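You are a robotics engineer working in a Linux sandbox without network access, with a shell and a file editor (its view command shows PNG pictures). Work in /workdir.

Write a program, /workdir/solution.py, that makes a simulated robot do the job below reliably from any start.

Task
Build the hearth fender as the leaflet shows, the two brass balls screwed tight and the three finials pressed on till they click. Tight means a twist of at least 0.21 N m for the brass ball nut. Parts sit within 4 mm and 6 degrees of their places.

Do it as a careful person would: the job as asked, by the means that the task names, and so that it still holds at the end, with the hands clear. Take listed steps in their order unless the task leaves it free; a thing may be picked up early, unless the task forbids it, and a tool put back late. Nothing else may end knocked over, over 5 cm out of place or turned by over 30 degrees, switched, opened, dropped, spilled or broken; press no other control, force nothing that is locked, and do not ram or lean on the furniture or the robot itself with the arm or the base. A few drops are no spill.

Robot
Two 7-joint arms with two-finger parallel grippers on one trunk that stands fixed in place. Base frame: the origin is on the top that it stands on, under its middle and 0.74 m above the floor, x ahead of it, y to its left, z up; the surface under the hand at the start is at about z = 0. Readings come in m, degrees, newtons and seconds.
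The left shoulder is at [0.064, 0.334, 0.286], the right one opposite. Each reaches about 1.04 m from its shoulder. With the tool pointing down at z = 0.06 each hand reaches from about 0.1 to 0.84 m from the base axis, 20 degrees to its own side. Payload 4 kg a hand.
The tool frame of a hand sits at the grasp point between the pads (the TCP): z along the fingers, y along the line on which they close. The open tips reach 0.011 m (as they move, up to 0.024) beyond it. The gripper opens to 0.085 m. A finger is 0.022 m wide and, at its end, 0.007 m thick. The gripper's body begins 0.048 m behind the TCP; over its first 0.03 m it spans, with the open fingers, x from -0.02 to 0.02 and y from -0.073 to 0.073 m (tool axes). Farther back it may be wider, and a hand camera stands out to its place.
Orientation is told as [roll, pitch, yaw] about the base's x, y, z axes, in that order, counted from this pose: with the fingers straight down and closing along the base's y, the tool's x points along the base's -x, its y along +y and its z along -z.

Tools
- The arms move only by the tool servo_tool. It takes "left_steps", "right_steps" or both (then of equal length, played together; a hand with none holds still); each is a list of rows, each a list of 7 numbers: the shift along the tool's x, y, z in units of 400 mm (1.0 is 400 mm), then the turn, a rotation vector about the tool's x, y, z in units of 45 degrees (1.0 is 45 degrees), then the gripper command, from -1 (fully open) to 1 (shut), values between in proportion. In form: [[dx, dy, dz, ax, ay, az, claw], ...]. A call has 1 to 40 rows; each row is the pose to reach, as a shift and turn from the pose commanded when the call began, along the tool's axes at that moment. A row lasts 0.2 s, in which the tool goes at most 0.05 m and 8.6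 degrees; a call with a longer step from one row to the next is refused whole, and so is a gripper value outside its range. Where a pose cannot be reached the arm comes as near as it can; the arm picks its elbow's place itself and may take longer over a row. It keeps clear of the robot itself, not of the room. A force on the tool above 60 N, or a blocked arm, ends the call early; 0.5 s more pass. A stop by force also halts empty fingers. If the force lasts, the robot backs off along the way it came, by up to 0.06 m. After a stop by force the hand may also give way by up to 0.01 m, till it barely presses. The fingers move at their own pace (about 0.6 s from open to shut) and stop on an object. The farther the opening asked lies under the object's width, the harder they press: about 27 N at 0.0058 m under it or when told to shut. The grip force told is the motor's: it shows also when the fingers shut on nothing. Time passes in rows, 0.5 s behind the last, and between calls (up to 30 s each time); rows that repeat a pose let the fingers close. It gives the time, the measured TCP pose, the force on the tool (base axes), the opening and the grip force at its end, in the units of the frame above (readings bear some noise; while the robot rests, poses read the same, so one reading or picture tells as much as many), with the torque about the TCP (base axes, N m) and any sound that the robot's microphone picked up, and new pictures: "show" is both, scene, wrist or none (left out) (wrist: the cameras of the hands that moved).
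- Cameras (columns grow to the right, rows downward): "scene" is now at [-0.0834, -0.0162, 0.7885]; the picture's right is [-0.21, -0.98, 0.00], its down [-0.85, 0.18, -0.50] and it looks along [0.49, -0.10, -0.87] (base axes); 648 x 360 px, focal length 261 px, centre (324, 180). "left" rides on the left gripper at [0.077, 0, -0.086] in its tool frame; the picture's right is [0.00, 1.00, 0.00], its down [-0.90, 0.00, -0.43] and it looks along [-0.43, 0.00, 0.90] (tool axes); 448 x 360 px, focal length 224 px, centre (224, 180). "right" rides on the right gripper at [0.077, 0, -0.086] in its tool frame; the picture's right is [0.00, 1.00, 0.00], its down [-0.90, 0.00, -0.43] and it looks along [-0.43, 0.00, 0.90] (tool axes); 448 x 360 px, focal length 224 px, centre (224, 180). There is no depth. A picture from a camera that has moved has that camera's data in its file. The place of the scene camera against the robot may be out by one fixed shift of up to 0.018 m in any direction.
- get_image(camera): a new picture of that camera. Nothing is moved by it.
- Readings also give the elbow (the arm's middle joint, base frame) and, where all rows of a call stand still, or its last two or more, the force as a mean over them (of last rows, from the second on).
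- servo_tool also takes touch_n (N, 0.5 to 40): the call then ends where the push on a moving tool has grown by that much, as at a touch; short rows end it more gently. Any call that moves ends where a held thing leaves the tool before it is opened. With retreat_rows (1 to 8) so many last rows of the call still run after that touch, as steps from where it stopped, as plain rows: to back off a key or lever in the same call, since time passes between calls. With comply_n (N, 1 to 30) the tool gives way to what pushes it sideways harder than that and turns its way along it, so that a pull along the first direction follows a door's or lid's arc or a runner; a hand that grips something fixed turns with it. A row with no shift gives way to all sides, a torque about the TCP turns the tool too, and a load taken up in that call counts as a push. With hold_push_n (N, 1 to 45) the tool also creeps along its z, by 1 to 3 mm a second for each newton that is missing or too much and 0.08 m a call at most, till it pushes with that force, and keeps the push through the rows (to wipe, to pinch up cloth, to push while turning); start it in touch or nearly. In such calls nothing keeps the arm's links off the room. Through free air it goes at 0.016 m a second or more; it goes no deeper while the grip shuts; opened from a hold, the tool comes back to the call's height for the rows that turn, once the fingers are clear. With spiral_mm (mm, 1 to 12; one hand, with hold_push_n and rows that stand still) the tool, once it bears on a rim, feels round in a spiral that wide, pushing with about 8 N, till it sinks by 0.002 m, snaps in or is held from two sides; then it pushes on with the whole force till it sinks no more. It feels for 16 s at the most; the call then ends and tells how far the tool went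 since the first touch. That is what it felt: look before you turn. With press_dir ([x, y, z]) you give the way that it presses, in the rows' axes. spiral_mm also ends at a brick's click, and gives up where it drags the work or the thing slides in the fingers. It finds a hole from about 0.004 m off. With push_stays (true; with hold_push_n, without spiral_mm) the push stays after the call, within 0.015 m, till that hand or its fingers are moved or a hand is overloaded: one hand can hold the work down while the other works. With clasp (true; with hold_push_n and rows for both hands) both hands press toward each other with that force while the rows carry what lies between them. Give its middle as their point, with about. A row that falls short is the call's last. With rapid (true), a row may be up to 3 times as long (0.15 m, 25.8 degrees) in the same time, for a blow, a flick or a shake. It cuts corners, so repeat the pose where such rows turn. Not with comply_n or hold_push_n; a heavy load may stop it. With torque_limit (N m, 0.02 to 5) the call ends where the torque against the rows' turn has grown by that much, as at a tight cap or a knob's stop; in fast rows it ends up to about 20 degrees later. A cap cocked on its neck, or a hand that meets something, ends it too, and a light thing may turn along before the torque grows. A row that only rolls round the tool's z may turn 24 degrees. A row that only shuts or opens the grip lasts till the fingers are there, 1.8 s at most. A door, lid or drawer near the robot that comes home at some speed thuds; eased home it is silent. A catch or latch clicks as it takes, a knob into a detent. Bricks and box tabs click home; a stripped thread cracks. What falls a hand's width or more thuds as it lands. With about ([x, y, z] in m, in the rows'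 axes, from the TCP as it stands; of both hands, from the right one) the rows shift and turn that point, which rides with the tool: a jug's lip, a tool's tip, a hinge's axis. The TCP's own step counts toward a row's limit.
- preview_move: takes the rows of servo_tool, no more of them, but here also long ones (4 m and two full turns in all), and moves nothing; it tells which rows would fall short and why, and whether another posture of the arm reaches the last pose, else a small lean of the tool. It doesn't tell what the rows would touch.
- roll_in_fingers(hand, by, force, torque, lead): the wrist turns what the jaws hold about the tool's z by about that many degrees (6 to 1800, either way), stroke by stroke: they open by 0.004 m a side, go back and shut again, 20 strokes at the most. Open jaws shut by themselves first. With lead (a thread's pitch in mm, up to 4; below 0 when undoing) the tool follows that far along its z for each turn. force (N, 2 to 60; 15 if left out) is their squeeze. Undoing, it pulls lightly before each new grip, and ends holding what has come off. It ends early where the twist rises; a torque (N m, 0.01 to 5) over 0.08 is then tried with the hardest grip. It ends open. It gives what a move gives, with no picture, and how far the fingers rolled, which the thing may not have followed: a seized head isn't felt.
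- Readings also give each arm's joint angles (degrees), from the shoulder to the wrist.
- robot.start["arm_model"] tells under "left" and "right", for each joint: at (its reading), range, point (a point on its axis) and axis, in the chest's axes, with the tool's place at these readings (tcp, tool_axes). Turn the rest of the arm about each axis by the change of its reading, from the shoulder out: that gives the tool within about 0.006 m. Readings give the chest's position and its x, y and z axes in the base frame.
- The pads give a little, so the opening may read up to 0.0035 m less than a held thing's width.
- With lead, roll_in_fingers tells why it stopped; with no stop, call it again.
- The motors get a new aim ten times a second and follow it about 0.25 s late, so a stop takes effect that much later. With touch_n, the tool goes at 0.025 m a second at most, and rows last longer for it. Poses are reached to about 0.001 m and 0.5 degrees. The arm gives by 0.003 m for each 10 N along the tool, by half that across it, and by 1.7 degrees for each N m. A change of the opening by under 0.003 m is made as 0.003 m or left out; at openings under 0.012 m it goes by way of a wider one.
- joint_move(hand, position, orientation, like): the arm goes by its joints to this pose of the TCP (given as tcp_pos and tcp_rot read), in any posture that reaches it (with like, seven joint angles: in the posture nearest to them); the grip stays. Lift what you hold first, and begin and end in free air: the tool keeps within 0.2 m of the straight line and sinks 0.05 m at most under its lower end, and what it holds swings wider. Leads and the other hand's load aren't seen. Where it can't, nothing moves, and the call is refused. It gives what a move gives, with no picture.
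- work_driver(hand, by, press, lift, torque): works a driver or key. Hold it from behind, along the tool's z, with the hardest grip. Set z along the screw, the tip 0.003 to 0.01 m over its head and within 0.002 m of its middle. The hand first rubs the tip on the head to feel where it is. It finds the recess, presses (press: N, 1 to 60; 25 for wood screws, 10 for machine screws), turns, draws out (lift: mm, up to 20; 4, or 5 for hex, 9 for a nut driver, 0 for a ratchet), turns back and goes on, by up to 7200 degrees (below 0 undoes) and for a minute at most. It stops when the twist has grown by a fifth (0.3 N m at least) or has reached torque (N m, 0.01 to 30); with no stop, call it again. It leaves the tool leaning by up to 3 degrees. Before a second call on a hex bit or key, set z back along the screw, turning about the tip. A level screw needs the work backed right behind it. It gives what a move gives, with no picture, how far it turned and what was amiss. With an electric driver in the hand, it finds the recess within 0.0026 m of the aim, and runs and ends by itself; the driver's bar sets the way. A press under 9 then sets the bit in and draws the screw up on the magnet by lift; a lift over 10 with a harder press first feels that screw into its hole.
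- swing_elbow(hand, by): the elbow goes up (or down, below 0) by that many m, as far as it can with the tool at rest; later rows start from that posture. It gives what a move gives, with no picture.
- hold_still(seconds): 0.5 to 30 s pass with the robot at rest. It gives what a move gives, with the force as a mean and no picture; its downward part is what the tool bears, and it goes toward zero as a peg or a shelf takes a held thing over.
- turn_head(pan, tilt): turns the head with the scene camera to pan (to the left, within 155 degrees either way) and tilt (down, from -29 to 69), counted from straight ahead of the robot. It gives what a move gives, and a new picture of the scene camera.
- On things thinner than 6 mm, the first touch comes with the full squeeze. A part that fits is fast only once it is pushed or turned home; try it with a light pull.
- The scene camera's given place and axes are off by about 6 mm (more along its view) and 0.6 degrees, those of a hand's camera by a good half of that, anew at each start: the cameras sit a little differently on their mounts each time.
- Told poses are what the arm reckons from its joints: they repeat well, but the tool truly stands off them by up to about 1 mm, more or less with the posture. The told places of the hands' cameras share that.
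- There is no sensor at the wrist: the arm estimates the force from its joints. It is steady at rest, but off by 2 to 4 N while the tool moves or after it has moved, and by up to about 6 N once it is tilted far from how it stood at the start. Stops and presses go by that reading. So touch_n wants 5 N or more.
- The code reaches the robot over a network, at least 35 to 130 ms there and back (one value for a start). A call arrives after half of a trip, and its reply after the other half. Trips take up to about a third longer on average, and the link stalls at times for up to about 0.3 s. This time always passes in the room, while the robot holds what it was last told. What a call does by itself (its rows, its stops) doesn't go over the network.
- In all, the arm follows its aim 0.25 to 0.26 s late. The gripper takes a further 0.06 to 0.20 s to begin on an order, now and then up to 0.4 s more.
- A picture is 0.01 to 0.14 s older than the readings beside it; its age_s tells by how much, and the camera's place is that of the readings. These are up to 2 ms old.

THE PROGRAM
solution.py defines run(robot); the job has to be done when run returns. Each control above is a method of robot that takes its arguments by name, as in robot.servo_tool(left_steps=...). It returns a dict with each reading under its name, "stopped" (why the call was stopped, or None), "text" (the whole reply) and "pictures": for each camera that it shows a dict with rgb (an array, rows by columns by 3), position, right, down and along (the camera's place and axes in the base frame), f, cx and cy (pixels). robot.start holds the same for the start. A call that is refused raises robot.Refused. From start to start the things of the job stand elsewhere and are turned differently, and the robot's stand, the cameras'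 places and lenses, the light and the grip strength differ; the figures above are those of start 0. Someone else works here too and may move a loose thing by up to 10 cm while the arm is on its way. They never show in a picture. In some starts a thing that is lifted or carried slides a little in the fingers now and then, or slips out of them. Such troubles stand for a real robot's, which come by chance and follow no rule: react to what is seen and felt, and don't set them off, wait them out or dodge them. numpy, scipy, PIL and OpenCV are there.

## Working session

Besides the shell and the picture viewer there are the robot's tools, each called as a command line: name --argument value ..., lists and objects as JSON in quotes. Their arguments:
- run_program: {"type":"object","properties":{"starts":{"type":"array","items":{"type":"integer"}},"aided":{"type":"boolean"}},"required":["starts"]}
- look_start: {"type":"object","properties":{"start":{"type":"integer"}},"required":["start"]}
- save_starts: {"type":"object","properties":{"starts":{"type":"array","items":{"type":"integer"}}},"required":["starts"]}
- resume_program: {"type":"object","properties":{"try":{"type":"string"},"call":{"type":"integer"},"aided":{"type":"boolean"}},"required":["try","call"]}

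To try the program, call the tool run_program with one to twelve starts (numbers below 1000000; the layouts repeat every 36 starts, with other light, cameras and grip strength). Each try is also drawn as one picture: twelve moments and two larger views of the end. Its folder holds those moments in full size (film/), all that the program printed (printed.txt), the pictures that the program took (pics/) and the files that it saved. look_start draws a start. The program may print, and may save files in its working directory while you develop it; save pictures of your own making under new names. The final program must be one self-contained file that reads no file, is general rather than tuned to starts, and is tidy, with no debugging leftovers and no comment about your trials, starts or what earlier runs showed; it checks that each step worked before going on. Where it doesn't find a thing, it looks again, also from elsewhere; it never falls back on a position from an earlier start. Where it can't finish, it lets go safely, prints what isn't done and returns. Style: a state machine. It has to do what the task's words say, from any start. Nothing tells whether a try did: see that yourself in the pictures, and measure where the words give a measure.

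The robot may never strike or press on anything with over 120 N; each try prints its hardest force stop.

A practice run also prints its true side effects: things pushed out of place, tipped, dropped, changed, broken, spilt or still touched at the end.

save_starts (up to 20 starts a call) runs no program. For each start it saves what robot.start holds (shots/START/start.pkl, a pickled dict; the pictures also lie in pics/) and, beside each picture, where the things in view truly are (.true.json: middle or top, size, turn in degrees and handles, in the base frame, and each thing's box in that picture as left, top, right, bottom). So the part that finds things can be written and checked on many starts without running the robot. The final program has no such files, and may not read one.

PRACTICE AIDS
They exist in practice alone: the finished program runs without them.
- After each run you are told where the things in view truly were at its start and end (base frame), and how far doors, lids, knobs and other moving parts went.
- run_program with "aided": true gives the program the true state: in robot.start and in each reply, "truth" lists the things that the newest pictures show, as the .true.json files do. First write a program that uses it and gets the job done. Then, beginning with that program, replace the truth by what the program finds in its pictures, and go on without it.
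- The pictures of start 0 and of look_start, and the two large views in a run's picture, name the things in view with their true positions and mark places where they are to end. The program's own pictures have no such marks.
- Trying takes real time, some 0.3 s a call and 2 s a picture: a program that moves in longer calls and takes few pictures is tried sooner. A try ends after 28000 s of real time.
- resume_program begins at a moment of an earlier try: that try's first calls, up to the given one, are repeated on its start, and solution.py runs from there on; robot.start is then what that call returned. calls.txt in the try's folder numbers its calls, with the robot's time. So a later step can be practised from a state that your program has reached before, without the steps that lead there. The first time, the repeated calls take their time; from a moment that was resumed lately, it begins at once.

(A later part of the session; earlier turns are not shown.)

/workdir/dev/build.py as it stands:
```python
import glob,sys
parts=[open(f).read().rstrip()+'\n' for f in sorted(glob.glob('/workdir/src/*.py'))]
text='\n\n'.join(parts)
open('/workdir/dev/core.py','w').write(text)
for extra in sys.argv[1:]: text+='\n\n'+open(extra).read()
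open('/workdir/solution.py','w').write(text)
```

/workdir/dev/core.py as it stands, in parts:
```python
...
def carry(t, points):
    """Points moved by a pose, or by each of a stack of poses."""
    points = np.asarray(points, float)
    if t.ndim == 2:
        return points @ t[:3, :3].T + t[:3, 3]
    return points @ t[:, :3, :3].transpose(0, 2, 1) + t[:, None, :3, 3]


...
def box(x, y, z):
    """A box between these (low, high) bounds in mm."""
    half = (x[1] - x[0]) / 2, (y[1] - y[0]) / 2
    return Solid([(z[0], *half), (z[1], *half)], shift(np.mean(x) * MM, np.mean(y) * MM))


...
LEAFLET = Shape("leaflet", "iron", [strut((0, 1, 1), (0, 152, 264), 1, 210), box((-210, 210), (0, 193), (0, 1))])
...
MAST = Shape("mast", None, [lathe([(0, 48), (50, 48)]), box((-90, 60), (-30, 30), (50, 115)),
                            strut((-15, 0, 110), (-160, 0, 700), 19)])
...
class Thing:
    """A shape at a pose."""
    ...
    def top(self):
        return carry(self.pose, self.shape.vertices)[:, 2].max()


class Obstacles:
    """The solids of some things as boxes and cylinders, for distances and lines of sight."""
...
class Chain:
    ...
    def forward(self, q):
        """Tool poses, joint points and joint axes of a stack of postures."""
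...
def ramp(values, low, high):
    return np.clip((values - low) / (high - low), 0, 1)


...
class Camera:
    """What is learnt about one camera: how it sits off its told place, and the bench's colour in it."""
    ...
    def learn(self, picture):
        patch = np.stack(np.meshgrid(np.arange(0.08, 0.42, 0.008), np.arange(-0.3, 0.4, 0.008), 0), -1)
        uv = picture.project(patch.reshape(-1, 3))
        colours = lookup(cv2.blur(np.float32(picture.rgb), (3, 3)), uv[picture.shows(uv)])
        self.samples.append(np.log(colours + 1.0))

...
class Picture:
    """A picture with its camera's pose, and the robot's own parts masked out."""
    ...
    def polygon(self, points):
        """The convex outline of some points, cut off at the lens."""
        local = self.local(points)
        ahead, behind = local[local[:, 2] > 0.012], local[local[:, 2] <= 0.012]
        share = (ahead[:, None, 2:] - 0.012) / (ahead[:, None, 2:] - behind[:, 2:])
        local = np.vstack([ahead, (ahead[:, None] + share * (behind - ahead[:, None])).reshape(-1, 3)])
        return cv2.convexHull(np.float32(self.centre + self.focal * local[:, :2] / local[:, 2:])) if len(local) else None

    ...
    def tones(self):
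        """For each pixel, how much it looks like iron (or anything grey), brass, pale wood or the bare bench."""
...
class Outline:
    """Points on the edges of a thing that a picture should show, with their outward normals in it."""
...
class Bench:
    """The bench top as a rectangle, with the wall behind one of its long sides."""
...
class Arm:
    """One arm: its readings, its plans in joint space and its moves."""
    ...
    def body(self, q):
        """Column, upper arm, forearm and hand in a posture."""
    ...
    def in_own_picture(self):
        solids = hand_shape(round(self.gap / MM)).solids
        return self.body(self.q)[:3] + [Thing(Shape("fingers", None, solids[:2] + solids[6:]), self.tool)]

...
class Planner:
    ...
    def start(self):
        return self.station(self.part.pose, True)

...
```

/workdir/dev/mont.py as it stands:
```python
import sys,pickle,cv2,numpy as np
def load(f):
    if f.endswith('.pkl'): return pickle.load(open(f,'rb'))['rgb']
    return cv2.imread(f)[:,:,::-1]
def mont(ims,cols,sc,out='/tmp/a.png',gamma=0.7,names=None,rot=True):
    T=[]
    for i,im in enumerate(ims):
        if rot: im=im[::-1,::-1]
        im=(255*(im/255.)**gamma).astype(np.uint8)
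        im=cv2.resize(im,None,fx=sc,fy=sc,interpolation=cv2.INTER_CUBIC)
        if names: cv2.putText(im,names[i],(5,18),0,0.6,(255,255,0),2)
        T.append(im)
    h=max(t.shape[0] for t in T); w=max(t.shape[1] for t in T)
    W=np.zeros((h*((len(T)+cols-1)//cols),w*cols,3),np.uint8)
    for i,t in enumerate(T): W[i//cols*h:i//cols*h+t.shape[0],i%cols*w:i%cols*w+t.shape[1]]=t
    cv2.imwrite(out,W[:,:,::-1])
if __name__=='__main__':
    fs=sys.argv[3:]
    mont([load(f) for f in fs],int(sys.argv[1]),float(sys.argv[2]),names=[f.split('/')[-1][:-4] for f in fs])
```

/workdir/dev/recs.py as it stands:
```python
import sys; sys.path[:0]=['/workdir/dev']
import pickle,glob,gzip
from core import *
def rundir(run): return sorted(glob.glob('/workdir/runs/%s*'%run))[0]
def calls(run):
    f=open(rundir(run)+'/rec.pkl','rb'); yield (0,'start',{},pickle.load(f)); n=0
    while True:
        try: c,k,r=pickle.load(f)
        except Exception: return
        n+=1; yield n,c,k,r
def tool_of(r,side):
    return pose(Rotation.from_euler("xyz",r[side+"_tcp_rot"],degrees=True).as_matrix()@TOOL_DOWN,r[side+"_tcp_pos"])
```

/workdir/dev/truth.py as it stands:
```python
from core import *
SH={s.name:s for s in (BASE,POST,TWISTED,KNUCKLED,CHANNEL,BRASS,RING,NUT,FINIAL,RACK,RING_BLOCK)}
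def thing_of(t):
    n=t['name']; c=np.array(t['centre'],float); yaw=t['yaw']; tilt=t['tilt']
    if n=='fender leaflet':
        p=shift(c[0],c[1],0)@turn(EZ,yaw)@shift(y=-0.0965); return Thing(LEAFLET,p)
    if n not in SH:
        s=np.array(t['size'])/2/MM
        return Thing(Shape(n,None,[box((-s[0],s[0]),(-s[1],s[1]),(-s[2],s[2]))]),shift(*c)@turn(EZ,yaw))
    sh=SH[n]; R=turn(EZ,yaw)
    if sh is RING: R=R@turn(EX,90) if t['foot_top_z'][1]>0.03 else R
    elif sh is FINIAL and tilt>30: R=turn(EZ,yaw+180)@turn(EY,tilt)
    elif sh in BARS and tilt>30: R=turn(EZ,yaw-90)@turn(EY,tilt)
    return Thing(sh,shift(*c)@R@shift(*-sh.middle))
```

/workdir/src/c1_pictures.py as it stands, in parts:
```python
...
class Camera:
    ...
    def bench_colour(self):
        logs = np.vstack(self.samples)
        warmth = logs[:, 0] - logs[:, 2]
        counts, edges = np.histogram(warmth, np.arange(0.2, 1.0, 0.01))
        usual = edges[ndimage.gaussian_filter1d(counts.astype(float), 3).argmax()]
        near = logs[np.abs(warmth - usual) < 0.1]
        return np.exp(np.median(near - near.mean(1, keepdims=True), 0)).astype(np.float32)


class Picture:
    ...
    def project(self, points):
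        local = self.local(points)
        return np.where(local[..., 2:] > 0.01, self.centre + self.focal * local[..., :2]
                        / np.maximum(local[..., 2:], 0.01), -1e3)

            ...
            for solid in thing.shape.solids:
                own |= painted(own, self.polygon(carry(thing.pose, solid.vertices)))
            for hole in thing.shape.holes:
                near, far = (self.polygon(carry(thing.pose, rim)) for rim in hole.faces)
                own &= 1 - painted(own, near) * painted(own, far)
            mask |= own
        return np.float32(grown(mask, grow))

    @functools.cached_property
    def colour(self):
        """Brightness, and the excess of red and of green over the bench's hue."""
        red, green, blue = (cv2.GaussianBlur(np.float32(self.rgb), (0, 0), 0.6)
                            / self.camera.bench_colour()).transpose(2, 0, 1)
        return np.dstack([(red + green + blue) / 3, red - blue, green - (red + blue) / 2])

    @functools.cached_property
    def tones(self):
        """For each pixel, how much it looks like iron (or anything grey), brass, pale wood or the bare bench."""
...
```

```bash
cd /workdir && cat > /tmp/w/bench.py <<'E'
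import sys; sys.path[:0]=['/workdir/dev']
from recs import *
from mont import mont
class L0:
    def __init__(s,r): s.reply=r
def scene_pics(run):
    P=[]
    for n,c,k,r in calls(run):
        if n==0: link=L0(r); A=Arm(link,'left'),Arm(link,'right'); cam=Camera()
        if c=='turn_head':
            link.reply=r; p=Picture(r['pictures']['scene'],cam,[Thing(MAST,np.eye(4))]+[x for a in A for x in a.body(a.q)]); cam.learn(p); P.append(p)
            if len(P)==2: return P
if __name__=='__main__':
    ims=[]
    for run in sys.argv[1:]:
        P=scene_pics(run); b=Bench(P)
        for p in P:
            im=p.rgb.copy(); poly=p.polygon(carry(b.top.pose,b.top.shape.vertices[4:])); cv2.polylines(im,[np.int32(poly)],True,(255,0,0),1); ims.append(im)
        ims.append(np.dstack([np.uint8(255*P[1].tones['bench']*P[1].clear)]*3))
    mont(ims,3,0.7,rot=False)
E
python3 /tmp/w/bench.py 015_start4 015_start8 015_start12
```

```text
(no output)
```

View /tmp/a.png

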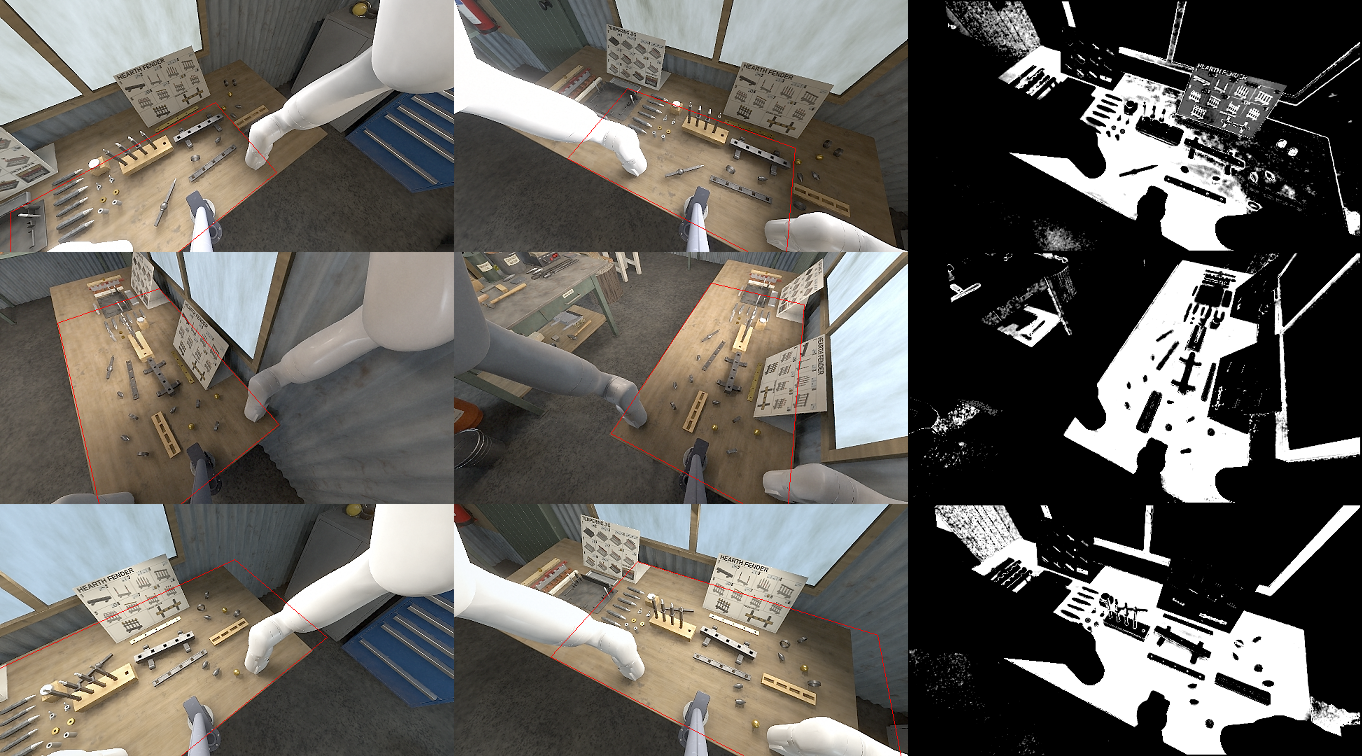

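```bash
cd /workdir && cat > /tmp/w/hue.py <<'E'
import sys; sys.path[:0]=['/workdir/dev']
from recs import *
from mont import mont
ims=[]
for n in range(36):
    s=pickle.load(open(f'/workdir/shots/{n}/start.pkl','rb')); rgb=np.float32(cv2.GaussianBlur(np.array(s['pictures']['scene']['rgb'],np.uint8),(0,0),1))+2
    w=np.log(rgb[...,0]/rgb[...,2]); ims.append(cv2.applyColorMap(np.uint8(255*ramp(w,-0.1,0.9)),cv2.COLORMAP_TURBO)[:,:,::-1])
mont(ims,6,0.35,rot=False,gamma=1,names=[str(n) for n in range(36)])
E
python3 /tmp/w/hue.py
```

```text
(no output)
```

View /tmp/a.png

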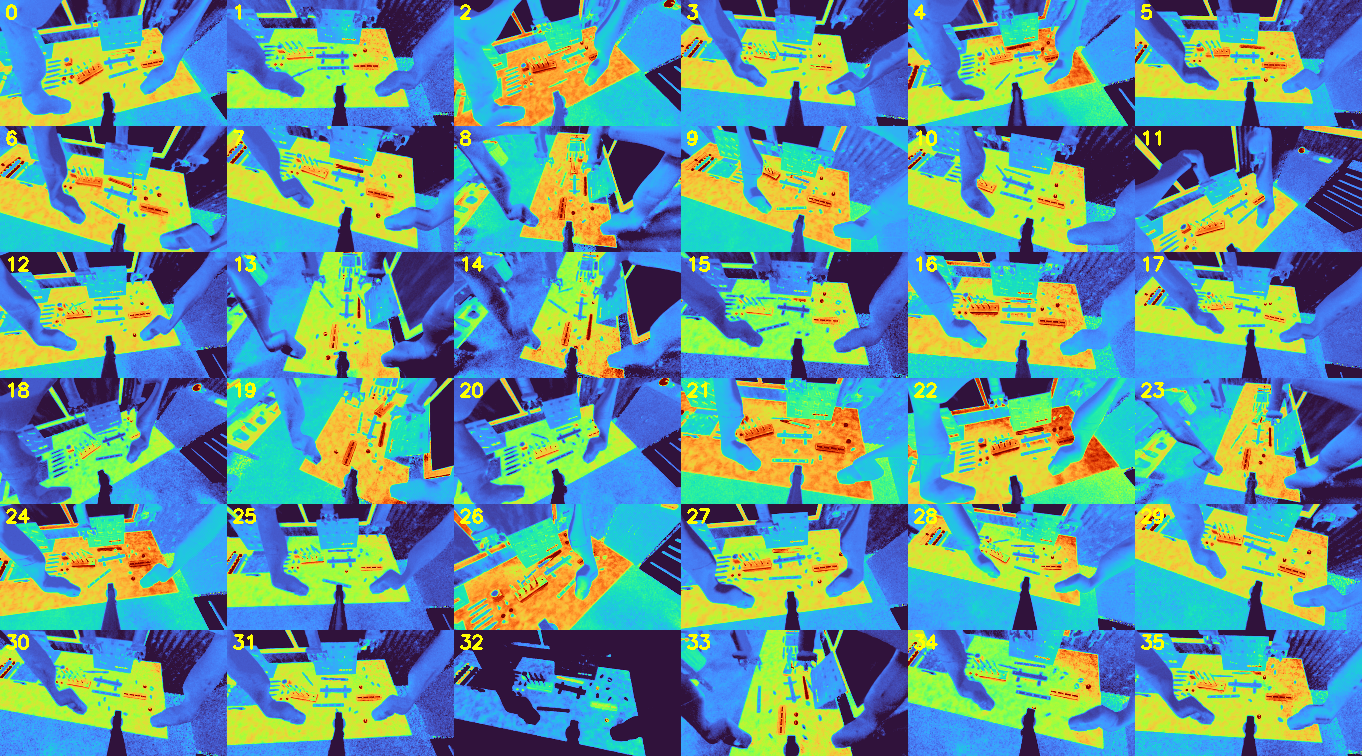

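```bash
cd /workdir/runs/015_start8 && grep -v "^  #\|TRUE\|PRINT" log.txt | cut -c1-170 | sed -n '1,32p' ; grep -n "fender \(True\|False\)\|sits\|  move\|SETBACK\|  pre " log.txt | cut -c1-175 | head -50
```

```text
== begin cpu 0 real 0
== survey cpu 1 real 19
    fender base [0.517, -0.028, 0.023] z[0.0, 0.0, 1.0] 0.88
    leaflet [0.516, -0.289, 0.132] z[0.01, -0.01, 1.0] 0.98
    bar block [0.809, -0.014, 0.019] z[0.0, 0.0, 1.0] 0.61
    ring block [0.214, 0.082, 0.008] z[0.0, -0.0, 1.0] 0.80
    channel rail [0.608, 0.113, 0.006] z[0.01, 0.04, 1.0] 0.90
    brass rail [0.527, -0.16, 0.004] z[0.01, 0.09, 1.0] 0.97
    collared post [0.75, 0.194, 0.014] z[-0.93, 0.35, 0.1] 0.74
    brass ball nut [0.169, -0.032, 0.018] z[-0.0, 0.0, 1.0] 0.95
    brass ball nut [0.232, -0.22, 0.017] z[0.0, 0.0, 1.0] 0.98
    forged ring [0.251, -0.116, 0.023] z[-0.58, -0.81, 0.0] 0.94
    forged ring [0.371, 0.175, 0.023] z[-0.55, 0.83, 0.0] 0.95
    forged ring [0.101, -0.131, 0.023] z[0.79, 0.62, -0.0] 0.98
    forged ring [0.183, 0.195, 0.023] z[-0.83, 0.56, -0.0] 0.98
    bud finial [0.537, 0.193, 0.012] z[-0.94, -0.34, 0.02] 0.99
    bud finial [0.297, 0.24, 0.012] z[-0.85, -0.52, 0.02] 0.89
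    bud finial [0.3, 0.001, 0.012] z[0.35, -0.94, 0.02] 0.94
    twisted bar [1.155, 0.013, 0.007] z[-1.0, -0.03, 0.0] 0.70
    collared post [0.809, -0.014, 0.105] z[0.01, -0.01, 1.0] 0.49
    twisted bar [0.905, -0.015, 0.105] z[0.0, 0.01, 1.0] 0.56
    clutter 28382 cams ['[-2.7, -1.9, -6.9] [0.4, 0.1, 0.2]', '[2.6, -8.5, 3.6] [-0.1, -0.8, -0.1]']
== choose cpu 116 real 555
  move collared post [0.809, -0.014, 0.105] z[0.01, -0.01, 1.0] 0.49 right to slot 0 cost 2.0 grip [-0.003, 0.0, 0.164] lean 35 open 0.036000000000000004
== approach cpu 116 real 555
  pre collared post [0.812, -0.017, 0.105] z[0.0, -0.01, 1.0] 0.49 support [0.73, 121.0] moved [2.7, -3.1, 0.0] [0.0, -0.2, 0.9] err [1.5, -1.3, -1.2] [0.09, 0.01, 0.0]
== grip cpu 116 real 565
== lift cpu 116 real 570
== bring cpu 116 real 576
  put lean 35 cost 0.2
== align cpu 116 real 581
  load mid [0.3, -0.1, 0.2] rot [-0.0, 0.0, -0.1] err [1.7, -0.2, -1.2]
144:  move collared post [0.809, -0.014, 0.105] z[0.01, -0.01, 1.0] 0.49 right to slot 0 cost 2.0 grip [-0.003, 0.0, 0.164] lean 35 open 0.036000000000000004
151:  pre collared post [0.812, -0.017, 0.105] z[0.0, -0.01, 1.0] 0.49 support [0.73, 121.0] moved [2.7, -3.1, 0.0] [0.0, -0.2, 0.9] err [1.5, -1.3, -1.2] [0.09, 0.01, 0.0]
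174:  fender True [0.75, 403.0] [2.0, 0.3, 0.0] [0.0, 0.0, 0.4] err [1.1, 1.6, 0.0]
179:  fender True [0.66, 313.0] [0.7, -1.3, 0.0] [0.0, 0.0, -0.0] err [1.9, 0.3, 0.0]
197:  sits 0 True [[0.66, 122.0], [0.3, 305.0]] err [2.0, -0.3, 0.0]
200:  move collared post [0.75, 0.194, 0.014] z[-0.93, 0.35, 0.1] 0.74 left to slot 1 cost 5.6 grip [-0.009, 0.0, 0.146] lean 29 open 0.036000000000000004
207:  pre collared post [0.752, 0.192, 0.014] z[-0.93, 0.35, 0.1] 0.74 support [0.55, 216.0] moved [-0.3, 1.3, -2.6] [-0.0, -0.0, -0.0] err [-106.2, 207.7, -92.4] [0.07, 0.0, 
228:  fender True [0.63, 33.0] [-0.4, 0.5, 0.0] [0.0, 0.0, 0.8] err [1.4, 0.8, 0.0]
232:  fender True [0.41, 10.0] [0.0, 0.1, 0.0] [0.0, 0.0, 0.1] err [1.4, 0.9, 0.0]
253:  fender True [0.68, 32.0] [-0.4, -0.4, 0.0] [0.0, 0.0, 0.1] err [1.0, 0.4, 0.0]
257:  fender True [0.47, 16.0] [0.5, -0.0, 0.0] [0.0, 0.0, 0.6] err [1.5, 0.4, 0.0]
278:  fender True [0.64, 31.0] [0.4, -0.4, 0.0] [0.0, 0.0, -0.3] err [1.9, 0.0, 0.0]
282:  fender True [0.55, 14.0] [1.2, 0.5, 0.0] [0.0, 0.0, 0.4] err [3.1, 0.6, 0.0]
293:!! SETBACK the collared post does not go in
343:  move collared post [0.711, -0.017, 0.105] z[0.02, -0.02, 1.0] 0.43 right to slot 1 cost 1.3 grip [-0.001, 0.0, 0.165] lean 14 open 0.036000000000000004
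350:  pre collared post [0.709, -0.02, 0.105] z[0.02, -0.01, 1.0] 0.43 support [0.39, 141.0] moved [-1.8, -3.0, 0.0] [-0.1, 0.0, -0.0] err [-148.9, -4.1, -0.6] [0.09, 0.01, 0.
369:  fender True [0.67, 206.0] [-0.9, -2.2, 0.0] [0.0, 0.0, 0.2] err [-1.4, 0.7, 0.0]
373:  fender True [0.59, 290.0] [0.6, -1.5, 0.0] [0.0, 0.0, -0.1] err [-0.7, -0.8, 0.0]
389:  sits 1 True [[0.36, 139.0], [0.34, 302.0]] err [-220.8, -8.6, 8.0]
474:  move twisted bar [0.858, -0.015, 0.106] z[0.01, -0.01, 1.0] 0.52 right to slot 3 cost 2.4 grip [-0.003, 0.0, 0.164] lean 35 open 0.036000000000000004
483:  pre twisted bar [0.859, -0.017, 0.106] z[0.01, -0.01, 1.0] 0.52 support [0.59, 80.0] moved [1.2, -2.2, 0.0] [0.1, 0.0, -0.0] err [-47.0, -1.2, -0.1] [0.06, 0.01, -0.04]
504:  fender True [0.75, 370.0] [1.5, 0.2, 0.0] [0.0, 0.0, 0.5] err [0.3, 1.9, 0.0]
508:  fender True [0.73, 298.0] [0.9, 0.5, 0.0] [0.0, 0.0, -0.1] err [1.3, 2.4, 0.0]
524:  sits 3 True [[0.51, 82.0], [0.57, 322.0]] err [-302.7, -13.4, 8.5]
527:  move twisted bar [0.906, -0.015, 0.106] z[0.0, 0.0, 1.0] 0.56 right to slot 4 cost 3.5 grip [-0.004, 0.0, 0.164] lean 45 open 0.036000000000000004
534:  pre twisted bar [0.907, -0.018, 0.106] z[0.0, -0.0, 1.0] 0.56 support [0.67, 116.0] moved [1.2, -2.0, 0.0] [0.4, 0.1, -0.2] err [1.2, -1.6, 0.1] [-0.06, 0.0, -0.07]
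557:  fender True [0.64, 98.0] [-3.4, -1.3, 0.0] [0.0, 0.0, 0.3] err [-2.1, 1.0, 0.0]
562:  fender True [0.64, 235.0] [1.1, 0.1, 0.0] [0.0, 0.0, -0.3] err [-1.0, 1.1, 0.0]
580:  sits 4 True [[0.29, 116.0], [0.51, 324.0]] err [-1.1, 0.8, 0.5]
698:!! SETBACK the right arm was stopped on its way: stopped (right hand): the arm was blocked (upper arm on something outside); the commanded pose is now the measured one
```

```bash
cd /workdir && cat >> dev/recs.py <<'E'
from mont import mont
from truth import thing_of,SH
SH['leaflet']=LEAFLET
class L0:
    def __init__(s,r): s.reply=r
class Run:
    """Recorded pictures of a run, rebuilt with the present code."""
    def __init__(s,run,upto=10**9):
        s.dir=rundir(run); s.raw={}; s.heads=[]; s.cams={k:Camera() for k in('left','right','scene')}; s.truth={}; s.replies={}; s.first=None
        for n,c,k,r in calls(run):
            if n>upto: break
            if isinstance(r,str): continue
            if n==0: s.link=L0(r); s.arms={k:Arm(s.link,k) for k in('left','right')}; s.arms['left'].other,s.arms['right'].other=s.arms['right'],s.arms['left']; last=r; s.first=r.get('truth')
            if 'left_tcp_pos' in r: last={a:b for a,b in r.items() if a!='pictures'}
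            if c=='turn_head': s.heads.append((last,r['pictures']['scene']))
            if c=='get_image': s.raw[n]=(k['camera'],last,r['pictures'][k['camera']]); s.truth[n]=r.get('truth')
        s.snaps=sorted(glob.glob(s.dir+'/snap*'))
    def head_pics(s):
        P=[]
        for reply,data in s.heads[:2]:
            s.link.reply=reply; p=Picture(data,s.cams['scene'],[Thing(MAST,np.eye(4))]+[x for a in s.arms.values() for x in a.body(a.q)]); p.camera.learn(p); P.append(p)
        return P
    @functools.cached_property
    def bench(s): return Bench(s.head_pics())
    def snap(s,k=0): return pickle.load(gzip.open(s.snaps[k]))
    def calibrated(s):
        for k,(e,c) in s.snap()['cams'].items(): s.cams[k].error=e
        return s
    def pic(s,n,learn=False):
        side,reply,data=s.raw[n]; s.link.reply=reply; a=s.arms[side]
        p=Picture(data,s.cams[side],a.in_own_picture()+a.other.body(a.other.q)+[Thing(MAST,np.eye(4))],s.bench); p.n=n; p.side=side
        if learn: p.camera.learn(p)
        return p
    def survey_pics(s):
        n0=s.snap()['n'] if s.snaps else 10**9
        P=[s.pic(n) for n in s.raw if n<=n0]
        for p in P:
            if p.eye[2]>0.42: p.camera.learn(p)
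        return P
    def true_things(s,upto=None):
        n0=upto or (s.snap()['n'] if s.snaps else 10**9); out={}
        for tr in [s.first]+[s.truth[n] for n in s.raw if n<=n0]:
            for t in tr or (): out[t['name'],tuple(np.round(t['centre'],2))]=t
        return list(out.values())
def overlay(p,things,sc=2,box=None,others=None,gamma=0.7):
    im=np.uint8(255*(p.rgb/255)**gamma); im=cv2.resize(im,None,fx=sc,fy=sc,interpolation=cv2.INTER_CUBIC)
    for t in things:
        o=Outline(t,p,Obstacles([x for x in (others or things) if x is not t]))
        for (u,v),k in zip((p.project(carry(t.pose,o.points))+0.5)*sc-0.5,o.outer):
            cv2.circle(im,(int(u*4),int(v*4)),2,(255,0,0) if k else (0,255,0),-1,shift=2)
    if box is not None:
        c=(p.project(np.array(box[0]))+.5)*sc; im=cv2.getRectSubPix(im,(box[1],box[2]),(float(round(c[0])),float(round(c[1]))))
    return im
def tone_image(p):
    t=p.tones; return np.uint8((np.dstack([t['wood']+t['brass'],t['brass']+0.35*t['bench'],t['iron']]).clip(0,1)*255)*(0.3+0.7*p.clear*(0.5+0.5*p.over_bench))[...,None])
E
python3 - <<'E'
def cut(f,a,b,new):
    s=open(f).read(); i=s.index(a); j=s.index(b,i) if b else len(s); open(f,'w').write(s[:i]+new+s[j:])
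def sub(f,a,b):
    s=open(f).read(); assert s.count(a)==1,(f,a,s.count(a)); open(f,'w').write(s.replace(a,b))
f='/workdir/src/c1_pictures.py'
sub(f,'np.arange(0.2, 1.0, 0.01))','np.arange(-0.4, 1.2, 0.01))')
cut(f,'    @functools.cached_property\n    def tones','        glare =','''    def usual(self, image, weight):
        """For each pixel the median of a three-channel image over a hand's width or two around it."""
        small, share = (cv2.resize(layer, None, fx=1 / 8, fy=1 / 8, interpolation=cv2.INTER_AREA)
                        for layer in (image * weight[..., None], np.dstack([weight] * 3)))
        filled = cv2.GaussianBlur(small, (0, 0), 3) / (cv2.GaussianBlur(share, (0, 0), 3) + 1e-6)
        small = np.where(share > 0.5, small / (share + 1e-6), filled) * (1, 200, 200) + (0, 128, 128)
        small = cv2.medianBlur(small.clip(1, 255).astype(np.uint8), 2 * int(0.013 * self.focal / self.eye[2]) + 3)
        return cv2.resize(np.float32((small + (0.5, -127.5, -127.5)) / (1, 200, 200)), weight.shape[::-1])

    @functools.cached_property
    def tones(self):
        """For each pixel, how much it looks like iron (or anything grey), brass, pale wood or the bare bench."""
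        light = self.colour[..., 0]
        warm, yellow = (self.colour[..., k] / (light + 5) for k in (1, 2))
        plain = ramp(warm, -0.2, -0.1) * ramp(-yellow, -0.12, -0.07) * self.clear * self.over_bench
        usual = self.usual(np.dstack([light, warm, yellow]), plain)
        pale, warm, yellow = np.log((light + 5) / (usual[..., 0] + 5)), warm - usual[..., 1], yellow - usual[..., 2]
''')
E
python3 dev/build.py && cat > /tmp/w/v1.py <<'E'
import sys; sys.path[:0]=['/workdir/dev']
from recs import *
ims=[]
for run in sys.argv[1:]:
    R=Run(run,140); P=R.head_pics(); b=Bench(P)
    for p in P[:1]:
        im=p.rgb.copy(); poly=p.polygon(carry(b.top.pose,b.top.shape.vertices[4:])); cv2.polylines(im,[np.int32(poly)],True,(255,0,0),1); ims.append(im)
    ims+=[tone_image(p) for p in P]
mont(ims,3,0.6,rot=False)
E
python3 /tmp/w/v1.py 015_start4 015_start12 015_start8 015_start2
```

```text
(no output)
```

View /tmp/a.png

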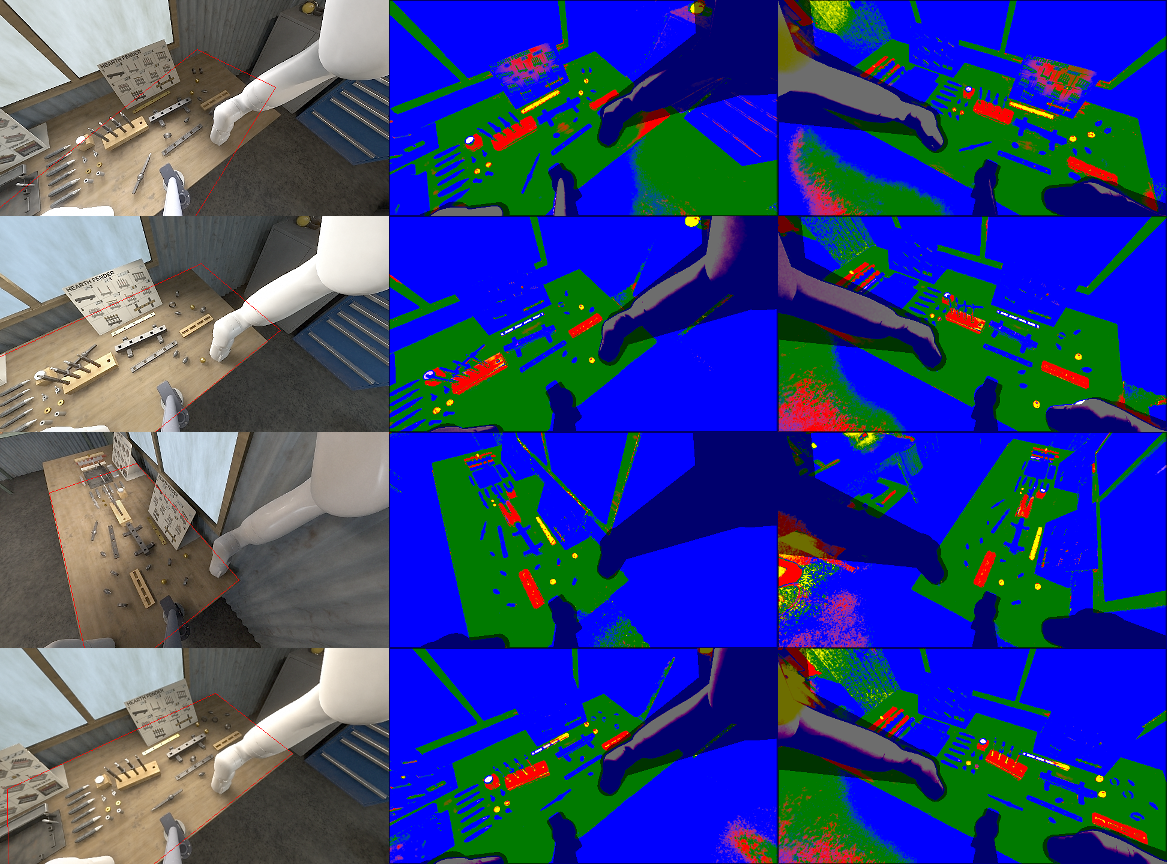

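```bash
cd /workdir && sed -n '690,700p' runs/015_start8/log.txt | cut -c1-200; sed -n '1,30p' runs/015_start2/log.txt | cut -c1-140 | sed -n '1,6p;20,30p'; cat > /tmp/w/c8.py <<'E'
import sys; sys.path[:0]=['/workdir/dev']
from recs import *
prev=None
for run,test in(('015_start8',lambda c,k,r:not isinstance(r,str) and r.get('stopped') and 'blocked' in r['stopped']),('015_start2',lambda c,k,r:isinstance(r,str)),('015_start10',lambda c,k,r:isinstance(r,str))):
  for n,c,k,r in calls(run):
    if n==0: link=L0(r); A={s:Arm(link,s) for s in('left','right')}
    if n and test(c,k,r):
        s=k['hand']; print(run,n,s,'from',prev[s+'_joint angles'],'to',np.round(k['like']),np.round(k['position'],2))
        if not isinstance(r,str): print('  at',r[s+'_joint angles'],r[s+'_elbow'],A[s].chain.forward(np.radians([r[s+'_joint angles']]))[1][0].round(3).tolist())
    if not isinstance(r,str) and 'left_elbow' in r: prev=r
E
python3 /tmp/w/c8.py
```

```text
  #498 pic right
  #499 joint r t1113 [0.5796, -0.1739, 0.3405] [0.2, 11.6, -179.7] F [0.9, 0.8, -0.2] g 0.085  
  #500 pic right
  #501 joint r t1116 [0.3373, -0.1468, 0.3402] [-0.1, 11.3, 150.3] F [1.8, -1.4, 0.1] g 0.085  
  #502 pic right
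  #503 joint r t1121 [0.1377, -0.1192, 0.3398] [0.2, 11.5, 90.0] F [3.9, -1.2, 0.8] g 0.085  
  #504 pic right
  #505 joint r t1127 [0.4846, -0.0422, 0.4327] [8.4, -31.7, 71.4] F [0.4, -2.6, 0.2] g 0.0846  the right upper arm leant on something, up to 65 N / hardest press of base, trunk or arm so far: 63 N / s
!! SETBACK the right arm was stopped on its way: stopped (right hand): the arm was blocked (upper arm on something outside); the commanded pose is now the measured one
PRINT Setback: the right arm was stopped on its way: stopped (right hand): the arm was blocked (upper arm on something outside); the commanded pose is now the measured one
== recover cpu 175 real 1468
== begin cpu 0 real 0
  #1 joint l t8 [0.423, 0.3291, 0.8685] [-0.8, 79.9, 179.2] F [0.0, 1.4, -0.8] g 0.0852  
  #2 joint r t16 [0.4233, -0.3286, 0.8684] [-0.2, 79.7, 179.9] F [2.0, 2.9, -2.3] g 0.0852  
== survey cpu 1 real 17
  #5 joint l t23 [0.1311, 0.4814, 0.3407] [0.0, 11.4, -89.9] F [3.4, 0.8, -1.1] g 0.0852  
  #6 pic left
  #20 pic left
  #21 joint l t41 [0.5026, 0.0736, 0.3398] [0.2, 11.5, 149.9] F [-0.8, 1.1, -0.3] g 0.0852  
  #22 pic left
  #23 joint_move REFUSED it found no way there; nothing moved
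!! SETBACK the left arm finds no way up
PRINT Setback: the left arm finds no way up
== begin cpu 3 real 48
  #24 joint l t44 [0.4217, 0.329, 0.8681] [-0.8, 80.0, 179.0] F [2.0, 2.2, -0.8] g 0.0852  
== survey cpu 3 real 56
  #27 joint l t52 [0.1236, 0.5546, 0.3405] [0.2, 11.3, -60.0] F [0.2, -0.2, -1.4] g 0.0852  
  #28 pic left
015_start8 505 right from [-20.7, -17.3, -71.5, 103.4, -9.0, 91.2, -138.2] to [   7.   47.   -0.   50.  -29.   65. -119.] [ 0.76 -0.1   0.28]
  at [-4.1, 19.0, -30.1, 72.2, -20.2, 76.7, -127.5] [0.1929, -0.3458, 0.685] [[0.06, -0.33, 0.158], [0.06, -0.335, 0.286], [0.128, -0.347, 0.485], [0.193, -0.346, 0.685], [0.38, -0.254, 0.69], [0.477, -0.21, 0.692], [0.481, -0.119, 0.552]]
015_start2 23 left from [29.7, 19.1, -0.2, 78.2, -0.2, 71.1, 0.4] to [  0. -20.   0.  60.   0.  60.   0.] [0.42 0.33 0.87]
015_start2 199 right from [78.4, 42.0, 0.7, 99.7, 5.7, 67.9, 7.7] to [  86.   34.   -1.  104.   69.   75. -136.] [0.37 0.07 0.27]
015_start2 200 right from [78.4, 42.0, 0.7, 99.7, 5.7, 67.9, 7.7] to [  69.   29.  -25.   98.   74.   90. -128.] [0.37 0.07 0.35]
015_start10 565 right from [6.5, 39.3, -4.2, 128.3, -79.5, 41.9, -18.6] to [ -7.  47. -21. 110. -48.  42. 138.] [ 0.43 -0.06  0.08]
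015_start10 566 right from [6.5, 39.3, -4.2, 128.3, -79.5, 41.9, -18.6] to [  7.  45.   0. 110. -61.  53. 149.] [ 0.43 -0.06  0.08]
015_start10 567 right from [6.5, 39.3, -4.2, 128.3, -79.5, 41.9, -18.6] to [-18.  53. -39. 109. -27.  33. 120.] [ 0.43 -0.06  0.08]
```

```bash
cd /workdir && ls && wc -l src/*.py dev/*.py && df -h . && nproc && free -g
```

```text
dev
pics
runs
shots
solution.py
src
start0
    92 src/a_geometry.py
   218 src/b1_shapes.py
    94 src/b2_kinematics.py
   133 src/c1_pictures.py
   228 src/c2_fitting.py
   310 src/c3_search.py
   139 src/d_scene.py
   237 src/e_arm.py
   285 src/f_plans.py
   199 src/g_sight.py
   356 src/h_job.py
     6 dev/build.py
    45 dev/collect.py
  2311 dev/core.py
    34 dev/data.py
    10 dev/draw.py
    29 dev/fake.py
    32 dev/lib0.py
   135 dev/mech.py
    19 dev/mont.py
    12 dev/ov.py
   137 dev/rec.py
    67 dev/recs.py
    24 dev/rect.py
    18 dev/slides.py
    16 dev/t_survey.py
    14 dev/truth.py
     4 dev/x_aid.py
     4 dev/x_rec.py
  5208 total
Filesystem      Size  Used Avail Use% Mounted on
/dev/vda        252G  3.1G   79G   4% /
2
               total        used        free      shared  buff/cache   available
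Mem:               3           0           2           0           0           3
Swap:              0           0           0
```

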